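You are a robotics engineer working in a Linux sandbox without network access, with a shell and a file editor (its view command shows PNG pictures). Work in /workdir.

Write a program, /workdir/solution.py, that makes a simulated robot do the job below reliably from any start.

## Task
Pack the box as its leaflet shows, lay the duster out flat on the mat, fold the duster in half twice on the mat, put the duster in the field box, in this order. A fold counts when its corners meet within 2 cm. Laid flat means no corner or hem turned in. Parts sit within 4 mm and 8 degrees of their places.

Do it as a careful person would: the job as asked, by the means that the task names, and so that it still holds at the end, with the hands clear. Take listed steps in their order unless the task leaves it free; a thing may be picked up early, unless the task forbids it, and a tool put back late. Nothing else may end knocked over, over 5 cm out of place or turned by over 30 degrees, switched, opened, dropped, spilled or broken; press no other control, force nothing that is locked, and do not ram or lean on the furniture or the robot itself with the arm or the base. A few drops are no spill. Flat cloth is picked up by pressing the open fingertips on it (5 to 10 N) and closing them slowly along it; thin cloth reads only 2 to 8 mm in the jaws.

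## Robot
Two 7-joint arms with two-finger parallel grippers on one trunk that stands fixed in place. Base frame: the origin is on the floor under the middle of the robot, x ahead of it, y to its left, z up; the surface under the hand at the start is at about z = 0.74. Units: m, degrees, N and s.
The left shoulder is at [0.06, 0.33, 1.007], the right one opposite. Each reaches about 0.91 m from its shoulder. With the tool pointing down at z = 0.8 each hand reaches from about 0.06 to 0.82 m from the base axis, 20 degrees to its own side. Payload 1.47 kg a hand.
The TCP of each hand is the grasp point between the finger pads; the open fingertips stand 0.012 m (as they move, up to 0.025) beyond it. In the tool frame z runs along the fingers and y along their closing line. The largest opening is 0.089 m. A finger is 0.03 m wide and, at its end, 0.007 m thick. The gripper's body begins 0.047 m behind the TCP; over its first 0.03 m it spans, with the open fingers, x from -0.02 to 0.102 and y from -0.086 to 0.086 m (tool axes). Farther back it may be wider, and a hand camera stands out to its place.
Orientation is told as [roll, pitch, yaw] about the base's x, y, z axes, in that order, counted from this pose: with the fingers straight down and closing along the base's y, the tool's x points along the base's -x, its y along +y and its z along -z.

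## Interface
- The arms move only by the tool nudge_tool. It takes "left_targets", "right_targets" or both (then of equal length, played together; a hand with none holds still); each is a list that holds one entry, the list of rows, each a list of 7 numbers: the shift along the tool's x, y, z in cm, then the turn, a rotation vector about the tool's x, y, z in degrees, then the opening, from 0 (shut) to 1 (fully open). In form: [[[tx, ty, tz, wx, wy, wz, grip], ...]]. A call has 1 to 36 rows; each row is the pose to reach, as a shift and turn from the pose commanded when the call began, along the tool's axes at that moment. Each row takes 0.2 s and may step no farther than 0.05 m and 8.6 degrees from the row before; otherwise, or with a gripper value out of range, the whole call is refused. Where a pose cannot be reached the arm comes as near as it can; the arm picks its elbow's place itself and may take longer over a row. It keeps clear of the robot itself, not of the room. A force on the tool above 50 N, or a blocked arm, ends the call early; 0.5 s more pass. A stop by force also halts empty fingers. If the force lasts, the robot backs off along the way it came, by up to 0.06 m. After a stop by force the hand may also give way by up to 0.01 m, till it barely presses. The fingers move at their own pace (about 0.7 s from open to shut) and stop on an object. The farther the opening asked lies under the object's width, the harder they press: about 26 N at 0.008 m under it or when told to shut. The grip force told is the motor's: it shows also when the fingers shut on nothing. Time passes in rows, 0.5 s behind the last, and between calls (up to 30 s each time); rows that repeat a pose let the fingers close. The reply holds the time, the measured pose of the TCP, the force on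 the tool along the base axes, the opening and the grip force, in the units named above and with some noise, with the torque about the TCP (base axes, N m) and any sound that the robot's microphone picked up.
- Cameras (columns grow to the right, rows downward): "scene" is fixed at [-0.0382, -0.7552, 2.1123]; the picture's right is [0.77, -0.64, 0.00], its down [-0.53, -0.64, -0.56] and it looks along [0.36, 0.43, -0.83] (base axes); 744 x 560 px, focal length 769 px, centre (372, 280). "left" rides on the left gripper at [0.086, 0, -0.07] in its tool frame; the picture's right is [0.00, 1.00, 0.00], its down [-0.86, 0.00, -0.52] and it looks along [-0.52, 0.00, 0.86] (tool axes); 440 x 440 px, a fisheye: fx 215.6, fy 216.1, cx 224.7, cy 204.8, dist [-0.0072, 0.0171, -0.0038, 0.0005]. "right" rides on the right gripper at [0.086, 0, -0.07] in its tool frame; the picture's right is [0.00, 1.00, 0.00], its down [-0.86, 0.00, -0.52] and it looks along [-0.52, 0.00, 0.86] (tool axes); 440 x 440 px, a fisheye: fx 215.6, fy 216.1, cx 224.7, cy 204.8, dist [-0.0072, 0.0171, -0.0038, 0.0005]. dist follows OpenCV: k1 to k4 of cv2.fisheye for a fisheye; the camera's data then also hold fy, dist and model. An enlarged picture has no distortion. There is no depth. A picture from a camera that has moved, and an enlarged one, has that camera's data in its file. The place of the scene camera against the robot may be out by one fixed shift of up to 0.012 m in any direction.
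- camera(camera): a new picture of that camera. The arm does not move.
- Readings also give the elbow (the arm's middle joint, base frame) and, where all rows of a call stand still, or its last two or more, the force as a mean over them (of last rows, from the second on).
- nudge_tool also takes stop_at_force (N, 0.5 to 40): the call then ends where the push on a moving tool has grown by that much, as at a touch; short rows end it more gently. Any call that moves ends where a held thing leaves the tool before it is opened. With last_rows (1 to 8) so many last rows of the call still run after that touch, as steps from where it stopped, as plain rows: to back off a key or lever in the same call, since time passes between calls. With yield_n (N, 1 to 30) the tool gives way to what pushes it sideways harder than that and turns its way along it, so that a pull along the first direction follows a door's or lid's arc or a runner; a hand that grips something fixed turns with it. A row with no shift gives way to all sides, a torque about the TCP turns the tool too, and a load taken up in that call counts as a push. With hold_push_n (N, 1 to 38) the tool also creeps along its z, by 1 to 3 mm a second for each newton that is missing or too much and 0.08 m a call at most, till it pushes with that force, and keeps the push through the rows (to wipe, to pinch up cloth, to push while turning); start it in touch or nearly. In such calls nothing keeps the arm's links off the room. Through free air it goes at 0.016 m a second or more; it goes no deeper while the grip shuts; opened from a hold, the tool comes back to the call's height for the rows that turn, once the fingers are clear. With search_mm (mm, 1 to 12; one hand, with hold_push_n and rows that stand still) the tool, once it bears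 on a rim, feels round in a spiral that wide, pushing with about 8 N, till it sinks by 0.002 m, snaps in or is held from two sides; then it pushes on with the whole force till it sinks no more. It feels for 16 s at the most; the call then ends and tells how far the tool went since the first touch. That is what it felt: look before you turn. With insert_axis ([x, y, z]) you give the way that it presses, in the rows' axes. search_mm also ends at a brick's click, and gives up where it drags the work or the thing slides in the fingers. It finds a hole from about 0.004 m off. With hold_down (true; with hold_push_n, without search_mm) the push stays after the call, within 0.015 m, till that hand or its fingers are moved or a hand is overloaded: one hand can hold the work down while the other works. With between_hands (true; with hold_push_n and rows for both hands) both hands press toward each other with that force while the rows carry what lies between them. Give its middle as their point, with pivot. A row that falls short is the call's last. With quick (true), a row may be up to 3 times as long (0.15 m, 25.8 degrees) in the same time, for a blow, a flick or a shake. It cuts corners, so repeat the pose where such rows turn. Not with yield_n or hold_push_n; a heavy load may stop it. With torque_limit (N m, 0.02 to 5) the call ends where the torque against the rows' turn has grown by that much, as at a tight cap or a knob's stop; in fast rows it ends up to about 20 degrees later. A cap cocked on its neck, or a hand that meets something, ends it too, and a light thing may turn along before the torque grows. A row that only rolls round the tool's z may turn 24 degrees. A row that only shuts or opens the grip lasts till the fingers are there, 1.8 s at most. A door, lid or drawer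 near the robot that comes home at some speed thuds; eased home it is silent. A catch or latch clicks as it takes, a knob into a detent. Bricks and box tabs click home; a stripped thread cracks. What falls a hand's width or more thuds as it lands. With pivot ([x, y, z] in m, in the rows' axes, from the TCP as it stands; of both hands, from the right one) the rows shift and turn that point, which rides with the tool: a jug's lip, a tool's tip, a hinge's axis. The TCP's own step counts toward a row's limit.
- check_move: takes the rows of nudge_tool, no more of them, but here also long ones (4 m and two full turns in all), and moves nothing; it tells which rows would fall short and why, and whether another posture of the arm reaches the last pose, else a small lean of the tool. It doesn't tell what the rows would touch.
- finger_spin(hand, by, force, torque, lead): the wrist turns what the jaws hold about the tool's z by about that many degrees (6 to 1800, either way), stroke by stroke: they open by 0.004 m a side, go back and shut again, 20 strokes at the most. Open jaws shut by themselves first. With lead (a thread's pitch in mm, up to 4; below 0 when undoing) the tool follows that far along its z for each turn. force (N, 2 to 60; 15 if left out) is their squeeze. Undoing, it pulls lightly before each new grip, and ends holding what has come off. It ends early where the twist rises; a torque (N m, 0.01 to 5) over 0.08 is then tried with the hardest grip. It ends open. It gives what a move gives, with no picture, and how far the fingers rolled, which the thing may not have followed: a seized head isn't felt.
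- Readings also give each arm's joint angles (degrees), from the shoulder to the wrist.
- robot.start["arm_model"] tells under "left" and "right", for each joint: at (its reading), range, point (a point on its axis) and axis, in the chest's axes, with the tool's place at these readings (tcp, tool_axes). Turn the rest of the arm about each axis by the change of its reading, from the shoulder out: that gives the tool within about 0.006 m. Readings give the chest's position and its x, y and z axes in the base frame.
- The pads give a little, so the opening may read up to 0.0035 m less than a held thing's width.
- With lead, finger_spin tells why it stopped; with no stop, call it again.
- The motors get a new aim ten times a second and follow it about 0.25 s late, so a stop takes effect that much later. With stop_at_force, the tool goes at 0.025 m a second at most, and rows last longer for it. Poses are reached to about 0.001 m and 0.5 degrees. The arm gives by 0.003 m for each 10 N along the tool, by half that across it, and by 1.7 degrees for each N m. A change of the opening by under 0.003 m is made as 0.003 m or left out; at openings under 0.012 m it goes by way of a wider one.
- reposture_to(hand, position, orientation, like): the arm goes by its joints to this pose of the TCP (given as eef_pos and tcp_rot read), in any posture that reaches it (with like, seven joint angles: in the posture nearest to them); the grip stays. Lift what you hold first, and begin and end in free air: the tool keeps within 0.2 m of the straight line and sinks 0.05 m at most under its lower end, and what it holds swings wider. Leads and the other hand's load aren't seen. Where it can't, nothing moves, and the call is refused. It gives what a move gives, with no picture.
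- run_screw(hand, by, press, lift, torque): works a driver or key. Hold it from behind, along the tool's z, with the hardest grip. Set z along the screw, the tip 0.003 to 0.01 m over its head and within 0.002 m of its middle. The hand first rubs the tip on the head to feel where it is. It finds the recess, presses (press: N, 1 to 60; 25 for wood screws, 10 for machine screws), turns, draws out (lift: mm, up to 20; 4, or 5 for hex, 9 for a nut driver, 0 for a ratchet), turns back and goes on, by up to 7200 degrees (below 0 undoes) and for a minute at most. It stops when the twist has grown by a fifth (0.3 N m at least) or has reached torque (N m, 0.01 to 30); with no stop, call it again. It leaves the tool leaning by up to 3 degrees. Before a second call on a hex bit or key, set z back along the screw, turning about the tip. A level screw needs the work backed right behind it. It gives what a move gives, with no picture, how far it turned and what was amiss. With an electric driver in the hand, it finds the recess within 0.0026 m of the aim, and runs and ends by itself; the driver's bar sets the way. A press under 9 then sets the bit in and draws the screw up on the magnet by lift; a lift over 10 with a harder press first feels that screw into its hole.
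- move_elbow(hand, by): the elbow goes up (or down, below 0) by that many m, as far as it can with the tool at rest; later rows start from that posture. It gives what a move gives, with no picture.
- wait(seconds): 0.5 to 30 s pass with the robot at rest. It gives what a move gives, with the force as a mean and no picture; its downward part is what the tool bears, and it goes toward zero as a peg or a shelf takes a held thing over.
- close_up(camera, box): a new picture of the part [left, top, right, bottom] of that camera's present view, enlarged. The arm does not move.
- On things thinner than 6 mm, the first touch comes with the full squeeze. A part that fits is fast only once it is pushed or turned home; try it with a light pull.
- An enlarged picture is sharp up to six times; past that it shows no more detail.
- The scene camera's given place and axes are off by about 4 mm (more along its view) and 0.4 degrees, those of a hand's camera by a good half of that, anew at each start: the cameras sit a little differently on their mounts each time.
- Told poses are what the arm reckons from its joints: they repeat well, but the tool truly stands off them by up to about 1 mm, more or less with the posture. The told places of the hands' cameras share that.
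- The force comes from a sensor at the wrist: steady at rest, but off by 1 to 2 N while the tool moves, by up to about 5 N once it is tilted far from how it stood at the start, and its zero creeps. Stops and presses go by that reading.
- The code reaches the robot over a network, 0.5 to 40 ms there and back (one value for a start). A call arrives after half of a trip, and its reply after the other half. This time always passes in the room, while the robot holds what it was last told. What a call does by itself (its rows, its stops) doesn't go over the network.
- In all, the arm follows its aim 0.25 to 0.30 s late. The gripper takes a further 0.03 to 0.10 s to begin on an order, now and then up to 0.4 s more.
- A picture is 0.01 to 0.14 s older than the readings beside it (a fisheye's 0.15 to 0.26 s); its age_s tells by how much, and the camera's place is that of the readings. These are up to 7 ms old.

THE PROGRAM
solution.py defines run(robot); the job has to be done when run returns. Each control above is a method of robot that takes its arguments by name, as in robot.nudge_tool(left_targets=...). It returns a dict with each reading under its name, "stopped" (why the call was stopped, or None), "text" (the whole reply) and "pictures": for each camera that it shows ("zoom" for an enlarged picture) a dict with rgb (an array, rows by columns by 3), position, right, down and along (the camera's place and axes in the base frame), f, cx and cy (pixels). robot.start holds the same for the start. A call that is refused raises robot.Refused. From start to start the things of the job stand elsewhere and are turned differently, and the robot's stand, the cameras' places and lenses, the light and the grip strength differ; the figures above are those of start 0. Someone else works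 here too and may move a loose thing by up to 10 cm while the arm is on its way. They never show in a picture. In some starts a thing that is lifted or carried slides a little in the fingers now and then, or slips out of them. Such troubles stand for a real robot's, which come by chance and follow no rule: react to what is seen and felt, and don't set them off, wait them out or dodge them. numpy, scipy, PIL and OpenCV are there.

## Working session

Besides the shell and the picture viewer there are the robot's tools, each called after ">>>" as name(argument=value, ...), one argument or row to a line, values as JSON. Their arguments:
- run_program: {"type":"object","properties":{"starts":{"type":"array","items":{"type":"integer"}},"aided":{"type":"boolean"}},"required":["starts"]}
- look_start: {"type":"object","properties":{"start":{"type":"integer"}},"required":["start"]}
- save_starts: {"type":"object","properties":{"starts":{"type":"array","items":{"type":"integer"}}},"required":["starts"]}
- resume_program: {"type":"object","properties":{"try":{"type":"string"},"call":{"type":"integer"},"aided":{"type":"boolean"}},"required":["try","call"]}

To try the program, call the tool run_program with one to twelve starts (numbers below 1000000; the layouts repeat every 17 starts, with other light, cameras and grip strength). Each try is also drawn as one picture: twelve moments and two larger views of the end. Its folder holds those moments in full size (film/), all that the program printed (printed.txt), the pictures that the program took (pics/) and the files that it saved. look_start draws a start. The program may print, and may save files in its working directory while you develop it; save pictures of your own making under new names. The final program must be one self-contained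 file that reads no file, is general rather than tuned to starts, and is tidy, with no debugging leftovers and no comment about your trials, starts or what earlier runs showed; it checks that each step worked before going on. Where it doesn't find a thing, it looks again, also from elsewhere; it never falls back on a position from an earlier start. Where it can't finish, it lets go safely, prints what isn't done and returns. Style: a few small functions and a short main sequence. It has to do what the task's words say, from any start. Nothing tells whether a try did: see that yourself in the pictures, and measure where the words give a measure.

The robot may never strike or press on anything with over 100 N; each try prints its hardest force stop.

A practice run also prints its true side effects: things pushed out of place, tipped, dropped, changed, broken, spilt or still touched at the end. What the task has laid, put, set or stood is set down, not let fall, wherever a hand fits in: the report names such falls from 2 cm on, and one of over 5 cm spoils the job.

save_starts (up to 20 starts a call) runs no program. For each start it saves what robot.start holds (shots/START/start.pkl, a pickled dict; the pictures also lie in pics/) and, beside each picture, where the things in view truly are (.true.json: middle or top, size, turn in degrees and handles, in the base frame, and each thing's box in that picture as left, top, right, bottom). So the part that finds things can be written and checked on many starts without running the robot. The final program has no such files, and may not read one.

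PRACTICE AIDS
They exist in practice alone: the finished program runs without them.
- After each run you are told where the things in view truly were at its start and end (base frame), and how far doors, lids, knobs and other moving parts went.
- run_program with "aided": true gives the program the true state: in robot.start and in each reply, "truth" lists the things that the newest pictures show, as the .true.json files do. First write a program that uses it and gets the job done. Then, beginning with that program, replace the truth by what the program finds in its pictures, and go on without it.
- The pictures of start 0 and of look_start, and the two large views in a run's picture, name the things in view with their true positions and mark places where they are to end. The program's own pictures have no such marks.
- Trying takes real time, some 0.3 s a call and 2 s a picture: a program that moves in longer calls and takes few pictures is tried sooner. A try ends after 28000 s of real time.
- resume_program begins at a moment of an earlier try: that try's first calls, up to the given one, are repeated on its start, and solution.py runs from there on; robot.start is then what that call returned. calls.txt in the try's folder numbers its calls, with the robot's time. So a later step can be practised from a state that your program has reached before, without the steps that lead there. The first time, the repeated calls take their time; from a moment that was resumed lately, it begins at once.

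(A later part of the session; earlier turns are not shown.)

```bash
cd /workdir && cat dev/see.py dev/debug.py dev/main_cloth.py dev/guard.py
```

```text
# ---------------------------------------------------------------- seeing the duster

DUSTER = np.array([0.410, 0.311])


def yellowness(rgb):
    r, g, b = cv2.split(cv2.GaussianBlur(rgb.astype(np.float32), (0, 0), 0.8))
    return np.where(g > 0.6 * r, (np.minimum(r, g) - b) / (r + g + b + 15), 0).astype(np.float32)


def largest(mask):
    labels, n = ndimage.label(mask)
    return ndimage.binary_fill_holes(labels == 1 + np.argmax(np.bincount(labels.ravel())[1:])) if n else mask


class Rect:
    """A level rectangle: its middle, the bearing of its first side, and its two side lengths."""

    def __init__(self, x, y, angle, length, width):
        self.centre, self.angle, self.size = np.array([x, y]), angle, np.array([length, width])
        self.axes = np.array([unit(angle), unit(angle + 90)])

    def at(self, a, b):
        """The point at these shares (-1 to 1) of the half sides."""
        return self.centre + (np.array([a, b]) * self.size / 2) @ self.axes

    def outside(self, points):
        """How far the points lie outside the rim; negative inside."""
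        return (abs((points - self.centre) @ self.axes.T) - self.size / 2).max(-1)

    def corners(self):
        return np.array([self.at(a, b) for a, b in ((1, 1), (-1, 1), (-1, -1), (1, -1))])


class Outline:
    """The outline of the yellow cloth in a picture, laid on a level plan."""

    def __init__(self, pic, plan, allowed=True):
        self.image = sample(pic, plan.points)
        self.plan = plan
        rough = largest(ndimage.binary_opening((sample(pic, plan.points, yellowness(pic['rgb'])) > 0.13) & allowed, iterations=2))
        if rough.sum() * plan.res ** 2 < 0.003:
            raise Trouble('the duster is not in sight')
        tint = self.image.astype(np.float32) @ np.float32([0.5, 0.5, -1])
        core = ndimage.binary_erosion(rough, iterations=7)
        level = cv2.GaussianBlur(tint * core, (0, 0), 10) / (cv2.GaussianBlur(np.float32(core), (0, 0), 10) + 1e-6)
        self.mask = largest(core | rough & (tint > 0.5 * level))
        self.area = self.mask.sum() * plan.res ** 2
        self.centre = plan.xy(np.argwhere(self.mask).mean(0)[::-1])
        raw = max(cv2.findContours(self.mask.astype(np.uint8), cv2.RETR_EXTERNAL, cv2.CHAIN_APPROX_NONE)[0], key=len)
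        raw = ndimage.gaussian_filter1d(plan.xy(raw[:, 0]), 1.5, axis=0, mode='wrap')
        arc = np.r_[0, np.cumsum(np.linalg.norm(np.diff(raw, axis=0), axis=1))]
        self.rim = np.stack([np.interp(np.arange(0, arc[-1], 0.001), arc, raw[:, i]) for i in (0, 1)], 1)
        if cv2.contourArea(np.float32(self.rim), oriented=True) < 0:
            self.rim = self.rim[::-1]

    def nearest(self, p):
        return self.rim[np.argmin(np.linalg.norm(self.rim - p, axis=1))]

    def tips(self, span=30, widest=135):
        """Convex bends of the outline as (point, inward bearing, angle), sharpest first."""
        ahead, behind = (np.roll(self.rim, -k, 0) - self.rim for k in (span, -span))
        first = np.degrees(np.arctan2(ahead[:, 1], ahead[:, 0]))
        angle = (np.degrees(np.arctan2(behind[:, 1], behind[:, 0])) - first) % 360
        peaks = np.flatnonzero((angle == ndimage.minimum_filter1d(angle, span + 1, mode='wrap')) & (angle < widest))
        return [(self.rim[i], first[i] + angle[i] / 2, angle[i]) for i in sorted(peaks, key=lambda i: angle[i])]

    def fit(self, size, free=False):
        """The rectangle of this size (if free: of about this size) that the most of the outline follows."""
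        rim, trials = self.rim[::4], []
        for angle in range(0, 180, 2):
            axes = np.array([unit(angle), unit(angle + 90)])
            lo, hi = np.percentile(rim @ axes.T, [4, 96], axis=0) + [size / 2, -size / 2]
            trials += [[*(np.array([a, b]) @ axes), angle, *size] for a in (lo[0], hi[0]) for b in (lo[1], hi[1])]
        start = min(trials, key=lambda t: abs(np.clip(Rect(*t).outside(rim), -0.015, 0.04)).mean())
        n = 5 if free else 3
        best = optimize.least_squares(lambda v: Rect(*v, *start[n:]).outside(rim), start[:n], loss='cauchy',
                                      f_scale=0.003, x_scale=[1, 1, 200, 1, 1][:n]).x
        return Rect(*best, *start[n:])

    def corner_gaps(self, rect):
        return np.array([dist(c, self.nearest(c)) for c in rect.corners()])
import time as _time
np.set_printoptions(precision=3, suppress=True, linewidth=250)
_T0 = _time.time()
_LOG = open('log.txt', 'w')
def _things(r):
    t = r.get('truth')
    return [] if t is None else t['things'] if isinstance(t, dict) else t
def _find(r, name):
    return [t for t in _things(r) if t['name'] == name]
_n = [0]
def note(*w):
    if w[0] == 'sent':
        r = w[1]
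        extra = [l[:150] for l in r['text'].split('\n') if not l.startswith(('time_s', 'left_', 'right_', 'chest', 'left joints allow', 'right joints allow'))]
        s = f"  [{_time.time()-_T0:.0f}s sim {r['time_s']}] {w[2]} rows " + ' | '.join(f"{h[0]} {r[h+'_eef_pos']} {r[h+'_tcp_rot']} F {r[h+'_force']} w {r[h+'_gripper_width']} gf {r[h+'_grip_force']}" for h in HANDS) + (f'\n  NOTE {extra}' if extra else '')
    elif w[0] == 'picture':
        d = _find(w[1], 'duster')
        s = "  picture" + (f" TRUTH {d[0]['own_corners']} open {d[0]['lies_open']} top {d[0]['top_z']}" if d else '')
    else:
        s = ' '.join(str(v) for v in w)
    _LOG.write(s + '\n'); _LOG.flush()
def show(name, im):
    _n[0] += 1
    cv2.imwrite(f'dbg{_n[0]:02d}_{name}.png', im[..., ::-1] if im.ndim == 3 else im)
def resumed(robot):
    if 'left' not in (robot.start.get('pictures') or {}):
        pics = {c: robot.camera(camera=c)['pictures'][c] for c in HANDS}
        robot.start['pictures'] = pics
def jaws(arms, h, name, r=0.045):
    A = arms.axes(h); p = arms.pos(h)
    pts = [p + A @ [0, b * r, 0.015 + c * r] for b in (-1, 1) for c in (-1, 1)]
    cam = lens(arms, h); uv = project(cam, np.array([p + A @ [0, 0, 0.015]]))[0]; k = int(r / 0.12 * 216)
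    reply = arms.robot.close_up(camera=h, box=[int(np.clip(v, 0, 440)) for v in (uv[0] - k, uv[1] - k, uv[0] + k, uv[1] + k)])
    note('picture', reply)
    show(name + h[0], reply['pictures']['zoom']['rgb'])
def spot(arms, h, p, name, r=0.05):
    pic = arms.zoom(h, [[p[0] + a * r, p[1] + b * r, TABLE] for a in (-1, 1) for b in (-1, 1)])
    show(name + h[0], pic['rgb'])
def draw(o, marks=(), rect=None):
    im = o.image.copy()
    px = lambda p: tuple(int(v) for v in ((np.asarray(p[:2]) - o.plan.origin) / o.plan.res)[::-1])
    for p in marks:
        cv2.circle(im, px(p), 7, (255, 0, 0), 2)
    if rect is not None:
        for p in rect.corners():
            cv2.circle(im, px(p), 2, (0, 0, 255), -1)
    return im[::-1, ::-1]
def variant(robot, n, salt=0):
    return int(abs(np.asarray(robot.start['pictures']['scene']['position']).sum()) * 1e4 // (1 + 6 * salt)) % n
def layout(robot):
    T = {0: [0.694, 0.086], 1: [0.592, 0.066], 2: [0.619, 0.193], 3: [0.666, 0.005], 4: [0.688, 0.021], 5: [0.691, 0.079], 6: [0.652, 0.01], 7: [0.58, 0.056], 8: [0.673, 0.103], 9: [0.575, 0.004], 10: [0.607, 0.083], 11: [0.612, 0.044], 13: [0.625, 0.031], 14: [0.607, 0.072], 15: [0.614, 0.017], 16: [0.622, 0.074]}
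    c = _find(robot.start, 'duster')[0]['centre'][:2]
    return min(T, key=lambda k: dist(T[k], c))
def truth_of(arms):
    return _find(arms.robot.close_up(camera='left', box=[0, 0, 440, 440]), 'duster') or _find(arms.robot.close_up(camera='right', box=[0, 0, 440, 440]), 'duster')
def report(d, o, rect, name):
    C = sorted(rect.corners(), key=lambda c: (c[0] < rect.centre[0], c[1] < rect.centre[1]))
    show(name, draw(o, rect=rect)[40:640, 60:660])
    T = truth_of(d.arms)
    note('REPORT', name, round(d.arms.state['time_s']), 's share', round(o.area / DUSTER.prod(), 3), 'off', round(1000 * abs(rect.outside(o.rim)).max()), 'gaps', [round(1000 * dist(c, o.nearest(c))) for c in C],
         *(('true', [round(1000 * min(dist(c, t[:2]) for t in T[0]['own_corners'])) - 6 for c in C], T[0]['lies_open'], T[0]['top_z']) if T else ()))
def meet(arms, name, rect=None):
    T = truth_of(arms)
    if T:
        C = np.array(T[0]['own_corners']); D = np.linalg.norm(C[:, None] - C, axis=2) * 1000
        note('STAGE', name, round(arms.state['time_s']), 's', *(() if rect is None else (rect.size.round(3),)), 'd', sorted(int(v) for v in D[np.triu_indices(4, 1)] if v < 200), 'top', T[0]['top_z'], 'open', T[0]['lies_open'])
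        note('corners', name, C.tolist())


def run(robot):
    arms = Arms(robot)
    mat = np.array(_find(robot.start, 'mat')[0]['top'][:2])
    d = Duster(arms, mat)
    d.force, d.hang, d.attempts = (3.5, 5, 7)[layout(robot) % 3], layout(robot) % 2, 9
    note('VARIANT', d.force, d.hang)
    rect = d.lay_flat()
    rect = d.first_fold(rect)
    meet(arms, 'fold1', rect)
    rect = d.second_fold(rect)
    meet(arms, 'fold2', rect)
    d.stow(rect, [0.343, mat[1] - 0.445])
    meet(arms, 'stowed')


_run = run
def run(robot):
    try:
        _run(robot)
    except Exception:
        import traceback
        note(traceback.format_exc())
        print('EXC', traceback.format_exc().strip().split('\n')[-1][:100])
```

```bash
cd /workdir && cat dev/cloth.py
```

```text
# ---------------------------------------------------------------- handling the duster

LOW = TABLE + 0.024                 # height of the TCP with the shut fingertips on the table
UP = np.array([0, 0, 1, 0, 0, 0, 0.0])
ONE_LAYER, TWO_LAYERS = 0.0014, 0.003


def square(centre, half, z=TABLE):
    return [[centre[0] + a * half[0], centre[1] + b * half[1], z] for a in (-1, 0, 1) for b in (-1, 0, 1)]


def nip(hand, p, closing, opening, yaw=None, drift=0):
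    """A pinch at p along the bearing `closing`: the open pose, and how far the hand goes along its y while it shuts.

    With drift 1 the finger that lies toward that bearing stands still."""
    yaw = 180 + 20 * SIDE[hand] if yaw is None else yaw
    yaw += wrap(closing + 90 - yaw, 180)
    return pose([*p, LOW + 0.004], yaw, grip=opening), unit(closing) @ unit(yaw + 90) * drift * opening * FULL_OPEN / 2


def nip_tip(hand, tip, inset, opening=0.5, yaw=None):
    """A pinch that pushes a tip of the cloth up against the finger that stands `inset` behind it."""
    return nip(hand, tip[0] + unit(tip[1]) * (inset - opening * FULL_OPEN / 2), tip[1], opening, yaw, drift=1)


def retreat(opening):
    """How far the fingertips draw back as they open."""
    return 0.013 * opening ** 3


class Duster:
    def __init__(self, arms, mat):
        self.arms, self.mat = arms, np.asarray(mat)
        self.y = max(0.03, mat[1] - 0.025)
        self.plan = Plan(self.mat + [0.03, 0], (0.33, 0.36), TABLE + 0.004)
        self.allowed = self.plan.points[..., 1] > mat[1] - 0.312
        self.near, self.far = np.array([0.29, self.y]), np.array([0.64, self.y])
        self.slides = {}

    def parked(self, hand):
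        return pose([0.42, self.mat[1] + 0.38 * SIDE[hand], 1.02], 180, grip=1)

    def viewpoint(self, hand, centre, height, yaw=None):
        yaw = 180 + 90 * SIDE[hand] if yaw is None else yaw
        p = [*(centre - 0.04 * unit(yaw)), height]
        return pose(p, yaw, lean_to_reach(hand, p, 0.63), 1)

    def look(self, hand, centre, half):
        return Outline(self.arms.zoom(hand, square(centre, half)), self.plan, self.allowed)

    def survey(self, centre=None, half=(0.29, 0.31), height=1.12, yaw=None):
        centre = self.mat + [0.02, 0] if centre is None else centre
        self.arms.move({'left': [self.viewpoint('left', centre, height, yaw)], 'right': [self.parked('right')]}, quick=True)
        return self.look('left', centre, half)

    def measure(self, centre, size):
        """The duster's rectangle as the mean of two opposite views, in which the camera's errors cancel."""
        half = [np.hypot(*size) / 2 + 0.01] * 2
        turns = (90, 270) if self.arms.now('left')[3] < 180 else (270, 90)
        views = [self.survey(centre, half, 0.9 + size[0] / 2, yaw) for yaw in turns]
        a, b = (view.fit(size, free=True) for view in views)
        show('measure', draw(views[1], rect=b))
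        note('measure', a.centre, b.centre, a.size, b.size, a.angle, b.angle, 'gaps', views[1].corner_gaps(b), 'dev', b.outside(views[1].rim).min(), b.outside(views[1].rim).max())
        return Rect(*(a.centre + b.centre) / 2, a.angle + wrap(b.angle - a.angle, 180) / 2, *(a.size + b.size) / 2)

    def carry(self, ways, holders, **options):
        arrived = self.arms.move(ways, **options)
        if any(self.arms.width(h) < 0.0008 for h in holders):
            raise Trouble('the duster slipped')
        if not arrived and 'stop_at_force' not in options:
            raise Trouble('a hand was stopped on its way')

    def rub(self, hands, openings, force):
        """Works the fingers along the cloth under a light press."""
        rows = {}
        for h in hands:
            q, (wide, slide) = self.arms.now(h), self.slides[h]
            rows[h] = [np.r_[q[:2] + slide * (q[6] / wide - t) * unit(q[3] + 90) + 0.0006 * (i % 2) * unit(q[3]), q[2:6], wide * t]
                       for i, t in enumerate(openings)]
        self.arms.send(rows, hold_push_n=force)

    def in_reach(self, hand, p):
        """Whether the hand can work at p without meeting what stands round the mat."""
        return (0.22 < p[0] < 0.70 and -0.245 < p[1] - self.mat[1] < 0.29 and wrist_span(hand, [*p[:2], 0.87]) < 0.645)

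    def touch(self, nips, force):
        if not all(self.in_reach(h, q) for h, (q, _) in nips.items()):
            raise Trouble('the place is out of reach')
        self.slides.update({h: (q[6], slide) for h, (q, slide) in nips.items()})
        self.carry({h: [q + 0.1 * UP] for h, (q, _) in nips.items()}, (), quick=True)
        self.carry({h: [q + 0.02 * UP, q] for h, (q, _) in nips.items()}, ())
        self.arms.send({h: [q] * 4 for h, (q, _) in nips.items()}, hold_push_n=force)

    def pinch(self, nips, force=6, steps=8):
        """Pinches the cloth; tells which hands came up empty."""
        note('pinch', nips, force)
        self.touch(nips, force)
        self.rub(nips, np.r_[np.linspace(1, 0, steps + 1)[1:], 0], force)
        note('widths', {h: self.arms.width(h) for h in nips})
        return [h for h in nips if self.arms.width(h) < ONE_LAYER]

    def smooth(self, hands):
        """Lets go by the reverse of the pinch, which draws the pleat flat again."""
        arms = self.arms
        arms.move({h: [arms.but(h, [*arms.pos(h)[:2], LOW + 0.003])] for h in hands})
        arms.send({h: [arms.now(h)] * 4 for h in hands}, hold_push_n=5)
        self.rub(hands, np.linspace(0.15, 1, 8), 5)
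        arms.move({h: [arms.now(h) + 0.09 * UP] for h in hands})

    def release(self, hands, gap=0.17):
        arms = self.arms
        arms.move({h: [arms.but(h, grip=arms.width(h) / FULL_OPEN + gap)] for h in hands})
        arms.move({h: [arms.now(h) + 0.09 * UP] for h in hands}, step=0.03)

    def plough(self, outward):
        arms = self.arms
        arms.send({h: [arms.but(h, [*arms.pos(h)[:2], LOW + 0.002])] * 4 for h in outward}, hold_push_n=3)
        ways = {}
        for h, b in outward.items():
            p, u = arms.pos(h), np.r_[unit(b), 0]
            ways[h] = [arms.but(h, p + 0.013 * u + [0, 0, 0.0015], grip=0.3), arms.but(h, p + 0.065 * u + [0, 0, 0.0015], grip=0.3)]
        arms.move(ways, step=0.006)
        arms.move({h: [arms.now(h) + 0.09 * UP] for h in outward})

    def iron(self, outline, rect):
        """Sets the shut fingers behind each corner and sweeps one of them out over it."""
        arms, square_on = self.arms, wrap(rect.angle, 90)
        for inward in ((135, 45) if rect.centre[0] > 0.46 else (45, 135)):
            nips, sweeps = {}, {}
            for h in HANDS:
                u = unit(square_on - SIDE[h] * inward)
                corner = min(rect.corners(), key=lambda c: c @ u)
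                depth = np.clip(2 * dist(corner, outline.nearest(corner)) + 0.03, 0.075, 0.14)
                if self.in_reach(h, corner + 0.03 * u):
                    nips[h], sweeps[h] = nip(h, corner + depth * u, bearing(u), 0), u * (0.03 - depth)
            if nips:
                self.touch(nips, 4)
                arms.send({h: [arms.now(h) + [*(sweeps[h] * t), -retreat(t), 0, 0, 0, t] for t in np.r_[np.linspace(0.15, 1, 13), 1]]
                           for h in nips}, hold_push_n=4)
                arms.move({h: [arms.now(h) + 0.09 * UP] for h in nips})

    def let_go(self):
        """Sets down whatever the hands still hold."""
        arms = self.arms
        full = [h for h in HANDS if arms.grip[h] < 0.05 and arms.width(h) > 0.0008]
        for h in set(HANDS) - set(full):
            arms.move({h: [arms.but(h, [*arms.pos(h)[:2], max(arms.pos(h)[2], 0.98)], grip=0.5), self.parked(h)]})
        if full:
            arms.move({h: [arms.but(h, [0.45, self.y + 0.14 * SIDE[h], LOW + 0.02], lean=(0, 0))] for h in full})
            self.release(full)

    def take(self, hands, find, yaws):
        """Pinches the tips that find(hand) names, trying deeper after a miss."""
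        for inset, opening, force in ((0.037, 0.5, 6), (0.042, 0.55, 10), (0.055, 0.5, 8)):
            hands = self.pinch({h: nip_tip(h, find(h), inset, opening, yaws.get(h)) for h in hands}, force)
            if not hands:
                return
            for h in hands: jaws(self.arms, h, 'miss', 0.06)  # debug
            self.arms.move({h: [self.arms.now(h) + 0.03 * UP] for h in hands})
        raise Trouble('the pinch does not take')

    def hang_length(self, holder):
        arms = self.arms
        top = arms.pos(holder) + (LOW - TABLE) * arms.axes(holder)[:, 2]
        pic = arms.picture(OTHER[holder])
        across = unit(bearing(top - pic['position']) + 90)
        u, z = np.meshgrid(np.arange(-0.13, 0.13, 0.002), np.arange(top[2], TABLE - 0.06, -0.002))
        points = np.dstack([top[0] + u * across[0], top[1] + u * across[1], z])
        mask = largest(sample(pic, points, yellowness(pic['rgb'])) > 0.13)
        show('hang', sample(pic, points))
        return max(0.22, top[2] - z[mask].min(initial=top[2]))

    def trail(self, holder):
        """Hangs the duster from one hand, draws its lowest tip out on the mat and takes that with the other hand."""
        arms, picker, s = self.arms, OTHER[holder], SIDE[holder]
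        top = np.array([0.46, self.mat[1] - 0.06 * s, 1.29])
        yaw = 180
        watch = pose([0.45, self.mat[1] - 0.36 * s, 1.04], 180 - 90 * s, (0, 28 * s), 1)
        self.carry({holder: [arms.but(holder, (arms.pos(holder) + top) / 2), pose(top, yaw, lean_to_reach(holder, top))],
                    picker: [watch]}, [holder])
        length = self.hang_length(holder)
        note('hang', length)
        a = [0.46, top[1], min(top[2], LOW + length + 0.03)]
        b = [0.46, self.mat[1] + 0.25 * s, max(LOW + length - 0.15, 0.8)]
        view = self.viewpoint(picker, np.array([0.46, self.mat[1] - 0.14 * s]), 1.04)
        self.carry({holder: [pose(q, yaw, lean_to_reach(holder, q)) for q in (a, b)], picker: [watch, view]}, [holder], step=0.035)

        def find(_):
            arms.move({picker: [view]}, quick=True)
            o = self.look(picker, [0.46, self.mat[1] + 0.02 * s], (0.17, 0.19))
            end = o.rim[np.argmax(np.linalg.norm(o.rim - b[:2], axis=1) * (s * (o.rim[:, 1] - b[1]) < 0))]
            tip = next((t for t in o.tips() if dist(t[0], end) < 0.02), (end, bearing(b[:2] - end)))
            show('trail', draw(o, [tip[0]]))
            return tip
        self.take([picker], find, {picker: 180})
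        return length

    def pair(self, legs, width, yaws):
        """Ways for both hands, `width` apart, through legs of (middle, height, bearing of their line)."""
        ways = {h: [] for h in HANDS}
        for middle, height, line in legs:
            for h in HANDS:
                p = [*(middle + SIDE[h] * width / 2 * unit(line)), LOW + height]
                ways[h].append(pose(p, yaws[h], lean_to_reach(h, p, 0.635)))
        return ways

    def hoist(self, middle, height, line, yaws):
        """Lifts the cloth as it lies between the hands, and carries it to hang at this place; returns their distance."""
        arms = self.arms
        left, right = (arms.now(h) for h in HANDS)
        width, was = dist(left[:2], right[:2]) + 0.003, line + wrap(bearing(left - right) - line)
        first = np.minimum((left + right)[:2] / 2, [0.6, 1])
        ways = {h: [] for h in HANDS}
        for t in np.linspace(0, 1, 2 + int(abs(line - was) / 12)):
            turned = {h: q[3] + (yaws[h] - q[3]) * t for h, q in zip(HANDS, (left, right))}
            for h, way in self.pair([(first + (middle - first) * t, height, was + (line - was) * t)], width, turned).items():
                ways[h] += way
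        self.carry(ways, HANDS, step=0.035)
        return width

    def stretch(self, height, span, yaws):
        """Hangs the cloth over the far side of the mat and pulls it taut from about this span; returns the true span."""
        place = [(self.far, height, 90)]
        self.carry(self.pair(place, span - 0.03, yaws), HANDS, step=0.04)
        self.carry(self.pair(place, span + 0.07, yaws), HANDS, step=0.003, stop_at_force=2.0)
        note('stretched', span, dist(self.arms.pos('left'), self.arms.pos('right')), {h: self.arms.width(h) for h in HANDS})
        return dist(self.arms.pos('left')[:2], self.arms.pos('right')[:2]) - 0.006

    def lay(self, start, end, hang, width, yaws, line=90):
        """Lowers the hanging cloth while drawing it out on the mat."""
        way = unit(bearing(end - start))
        self.carry(self.pair([(start, hang + 0.005, line), (start + 0.06 * way, hang - 0.025, line),
                              (end - 0.035 * way, 0.02, line), (end, 0.005, line)], width, yaws), HANDS, step=0.025)

    def grab(self, outline, middle):
        """Takes the duster with one hand, by a tip or in its middle."""
        def cost(choice):
            hand, (p, _, angle) = choice
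            return angle * 0.001 - dist(p, outline.centre) + 0.2 * wrist_span(hand, [*p, 0.87]) + 5 * max(0, p[0] - 0.64)
        hand, (p, heading, _) = min(((h, t) for h in HANDS for t in outline.tips(widest=170)), key=cost)
        p = outline.centre if middle and outline.centre[0] < 0.65 else p + 0.025 * unit(heading)
        show('heap', draw(outline, [p]))
        self.arms.move({OTHER[hand]: [self.parked(OTHER[hand])]}, quick=True)
        if self.pinch({hand: nip(hand, p, 0, 0.6)}, 8):
            raise Trouble('the pinch does not take')
        return hand

    def unfurl(self, holder):
        """Finds two opposite corners by hanging, then a third, and draws the duster out by a long side."""
        arms = self.arms
        for k in range(4):
            length = self.trail(holder)
            if length > (0.43 if k else 0.47):
                break
            self.carry({holder: [arms.but(holder, [*arms.pos(holder)[:2], LOW + 0.03], lean=(0, 0))]}, HANDS)
            self.release([holder])
            holder = OTHER[holder]
        yaws = dict.fromkeys(HANDS, 180)
        self.lay(self.far, self.near, 0.24, self.stretch(0.27, length - 0.05, yaws), yaws)
        self.release([holder], 0.45)
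        held = arms.pos(OTHER[holder])[:2]

        def find(_):
            arms.move({holder: [self.viewpoint(holder, np.array([0.45, self.y + 0.07 * SIDE[holder]]), 1.12)]}, quick=True)
            o = self.look(holder, [0.45, self.y], (0.22, 0.27))
            tips = [t for t in o.tips() if t[0][0] > held[0] + 0.1 and 0.24 < dist(t[0], held) < 0.43]
            note('W tips', [(t[0], round(dist(t[0], held), 3), round(t[2])) for t in o.tips()])
            show('W', draw(o, [t[0] for t in tips]))
            if not tips:
                raise Trouble('no third corner shows')
            return min(tips, key=lambda t: abs(dist(t[0], held) - 0.375) + 0.0005 * abs(t[2] - 90))
        self.take([holder], find, {holder: 180 - 90 * SIDE[holder]})
        span = dist(arms.pos(holder)[:2], held)
        hang = 0.29 if span > 0.3 else 0.39
        yaws = {holder: 180 - 135 * SIDE[holder], OTHER[holder]: 180 - 45 * SIDE[holder]}
        width = self.stretch(hang + 0.025, span, yaws)
        # Turning the other face down once lets a half that rides on top fall open.
        self.carry(self.pair([(self.near, 0.07, 90), (self.near, hang + 0.04, 90), (self.far, hang + 0.025, 90)], width, yaws), HANDS, step=0.04)
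        self.lay(self.far, self.near, hang, width, yaws)
        self.plough({h: 135 * SIDE[h] for h in HANDS})

    def turn_over(self, outline, rect):
        """Draws the duster out again, other face up, by its neater long side: what was tucked under then lies on top."""
        def untidiness(side):
            ends = [rect.at(a, side) for a in (-1, 1)]
            return sum(dist(c, outline.nearest(c)) for c in ends) + 0.2 * max(0, ends[0][0] - 0.7, ends[1][0] - 0.7)
        facing = rect.angle + 90 * min((1, -1), key=untidiness)
        away = abs(wrap(facing)) > 70
        skew = wrap(facing - 180 * away)
        tips, yaws, turns = {}, {}, {}
        for h in HANDS:
            heading = skew - SIDE[h] * (45 if away else 135)
            depth = outline.rim @ unit(heading)
            tips[h] = (outline.rim[depth < depth.min() + 0.003].mean(0), heading)
            turns[h] = SIDE[h] * (90 if away else -90) - skew
            yaws[h] = 180 - 30 * SIDE[h] - turns[h] / 2
        show('corners', draw(outline, [t[0] for t in tips.values()], rect))
        if not 0.3 < dist(tips['left'][0], tips['right'][0]) < 0.43:
            raise Trouble('no long side shows')
        self.take(HANDS, tips.get, yaws)
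        yaws = {h: self.arms.now(h)[3] + turns[h] for h in HANDS}
        start, end = (self.near, self.far) if away else (self.far, self.near)
        self.lay(start, end, 0.29, self.hoist(start, 0.32, 90, yaws), yaws)
        self.plough({h: SIDE[h] * (45 if away else 135) for h in HANDS})

    def lay_flat(self):
        last = None
        for attempt in range(self.attempts):
            try:
                outline = self.survey()
                rect, share = outline.fit(DUSTER), outline.area / DUSTER.prod()
                if share > 0.96:
                    rect = outline.fit(DUSTER, free=True)
                gaps, off = outline.corner_gaps(rect), abs(rect.outside(outline.rim))
                report(self, outline, rect, str(last))  # debug
                if last == 'ironed' and share > 0.975 and gaps.max() < 0.011 and off.max() < 0.01:
                    return rect
                was, last = last, 'failed'
                if share > 0.87 and was != 'ironed':
                    self.iron(outline, rect)
                    last = 'ironed'
                elif share > 0.6 and was != 'failed':
                    self.turn_over(outline, rect)
                    last = 'turned'
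                else:
                    self.unfurl(self.grab(outline, attempt % 2))
                    last = 'unfurled'
            except Trouble as trouble:
                note('TROUBLE', trouble)
                self.let_go()
            if self.arms.state['time_s'] > 230: break  # debug
        raise Trouble('the duster does not lie flat')

    def first_fold(self, rect):
        """Lifts the duster by both ends of its long middle line and lays the hanging halves down together."""
        for force in (6, 10, 14):
            rect = self.measure(rect.centre, DUSTER)
            line = 55 + wrap(rect.angle - 55, 180)
            ends = {h: rect.centre + SIDE[h] * (rect.size[0] / 2 - 0.014) * unit(line) + 0.003 * unit(line - 90) for h in HANDS}
            if not self.pinch({h: nip(h, ends[h], line + 90, 0.5, line + 160) for h in HANDS}, force):
                break
            self.smooth(HANDS)
        else:
            raise Trouble('the pinch does not take')
        centre, way, yaws = np.array([0.44, self.y + 0.05]), unit(110), dict.fromkeys(HANDS, 200)
        start = centre - 0.145 * way
        self.lay(start, centre + 0.06 * way, 0.135, self.hoist(start, 0.16, 20, yaws), yaws, 20)
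        self.release(HANDS)
        return self.measure(centre, DUSTER * [1, 0.51])

    def second_fold(self, rect):
        arms = self.arms
        for k, (force, inset, opening) in enumerate(((self.force, 0.006, 0.6), (4, 0.002, 0.7), (6, 0.002, 0.9))):
            if k:
                rect = self.measure(rect.centre, rect.size)
            line = 90 + wrap(rect.angle, 180)
            ends = {h: rect.centre + SIDE[h] * (rect.size[1] / 2 - d) * unit(line) + 0.002 * unit(line - 90) for h, d in zip(HANDS, (0.010, inset))}
            empty = self.pinch({h: nip(h, ends[h], line + 90, opening, line + 90 + 90 * SIDE[h]) for h in HANDS}, force, 12)
            arms.move({h: [arms.now(h) + 0.025 * UP] for h in HANDS})
            note('widths', {h: self.arms.width(h) for h in HANDS})
            jaws(arms, 'right', 'two', 0.06)  # debug
            if not empty and arms.width('right') > TWO_LAYERS:
                break
            self.smooth(HANDS)
        else:
            raise Trouble('the pinch does not take both layers')
        start, yaws = np.array([0.6, self.y]), {h: 180 + 90 * SIDE[h] for h in HANDS}
        self.lay(start, np.array([0.34, self.y]), 0.18, self.hoist(start, 0.205, 90, yaws), yaws)
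        self.release(HANDS)
        return self.measure(np.array([0.42, self.y]), DUSTER * 0.51)

    def stow(self, rect, bay):
        arms = self.arms
        along = wrap(rect.angle, 180)
        arms.move({'left': [self.parked('left')]}, quick=True)
        p = rect.centre - (rect.size[0] / 2 - 0.006) * unit(along)
        if self.pinch({'right': nip('right', p, along, 0.55, 90, drift=1)}, 8):
            raise Trouble('the pinch does not take')
        jaws(arms, 'right', 'stow', 0.07)
        x, y, _ = arms.pos('right')
        if self.hang:
            way = [pose([x + 0.06, y, 0.96], 90 + along), pose([bay[0], bay[1] + 0.29, 0.96], 180), pose([bay[0], bay[1] + 0.29, 0.94], 180),
                   pose([bay[0], bay[1] + 0.22, 0.91], 180)]
        else:
            c = rect.centre + 0.03 * unit(along)
            way = [pose([*(c + dist(c, (x, y)) * unit(180 + a)), 0.82], 90 + a) for a in np.linspace(along, 90, 7)]
            way += [pose([bay[0], bay[1] + 0.2, 0.84], 180)]
        way += [pose([bay[0], bay[1] + 0.12, 0.85], 180, (10, 0))]
        self.carry({'right': way}, ['right'], step=0.025)
        show('drag', arms.picture('right')['rgb'])
        self.carry({'right': [pose([bay[0], bay[1], 0.83], 180, (10, 0)), pose([bay[0], bay[1] - 0.088, 0.779], 180, (10, 0))]}, ['right'], step=0.025)
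        self.release(['right'])
        arms.move({'right': [self.viewpoint('right', np.array(bay), 1.0, 90)]}, quick=True)
        show('end', arms.zoom('right', square(bay, (0.14, 0.16)))['rgb'])
```

```bash
cd /workdir && cat dev/core.py dev/debug.py dev/see.py dev/cloth.py dev/main_cloth.py dev/guard.py > solution.py && cat dev/sum.sh && python3 -c "import ast;ast.parse(open('solution.py').read())"
```

```text
# usage: sum.sh run
for d in $(ls -d runs/$1_start* | sort -t t -k3 -n); do echo "== ${d##*start}: $(grep -E '^(FLAT|TROUBLE|STAGE|hang|widths|REPORT|VARIANT)' $d/log.txt | sed -E "s/widths //; s/'left': /L/; s/'right': /R/; s/0\.00([0-9]+)/\1/g; s/FLAT\? /@F/; s/REPORT /@/; s/STAGE /@/; s/VARIANT /V/; s/share //; s/, /,/g; s/hang (0\.[0-9]{2}).*/h\1/; s/TROUBLE/!!/; s/[{}]//g" | tr '\n' ' ' | sed 's/@/\n  /g')"; done | cut -c1-220
```

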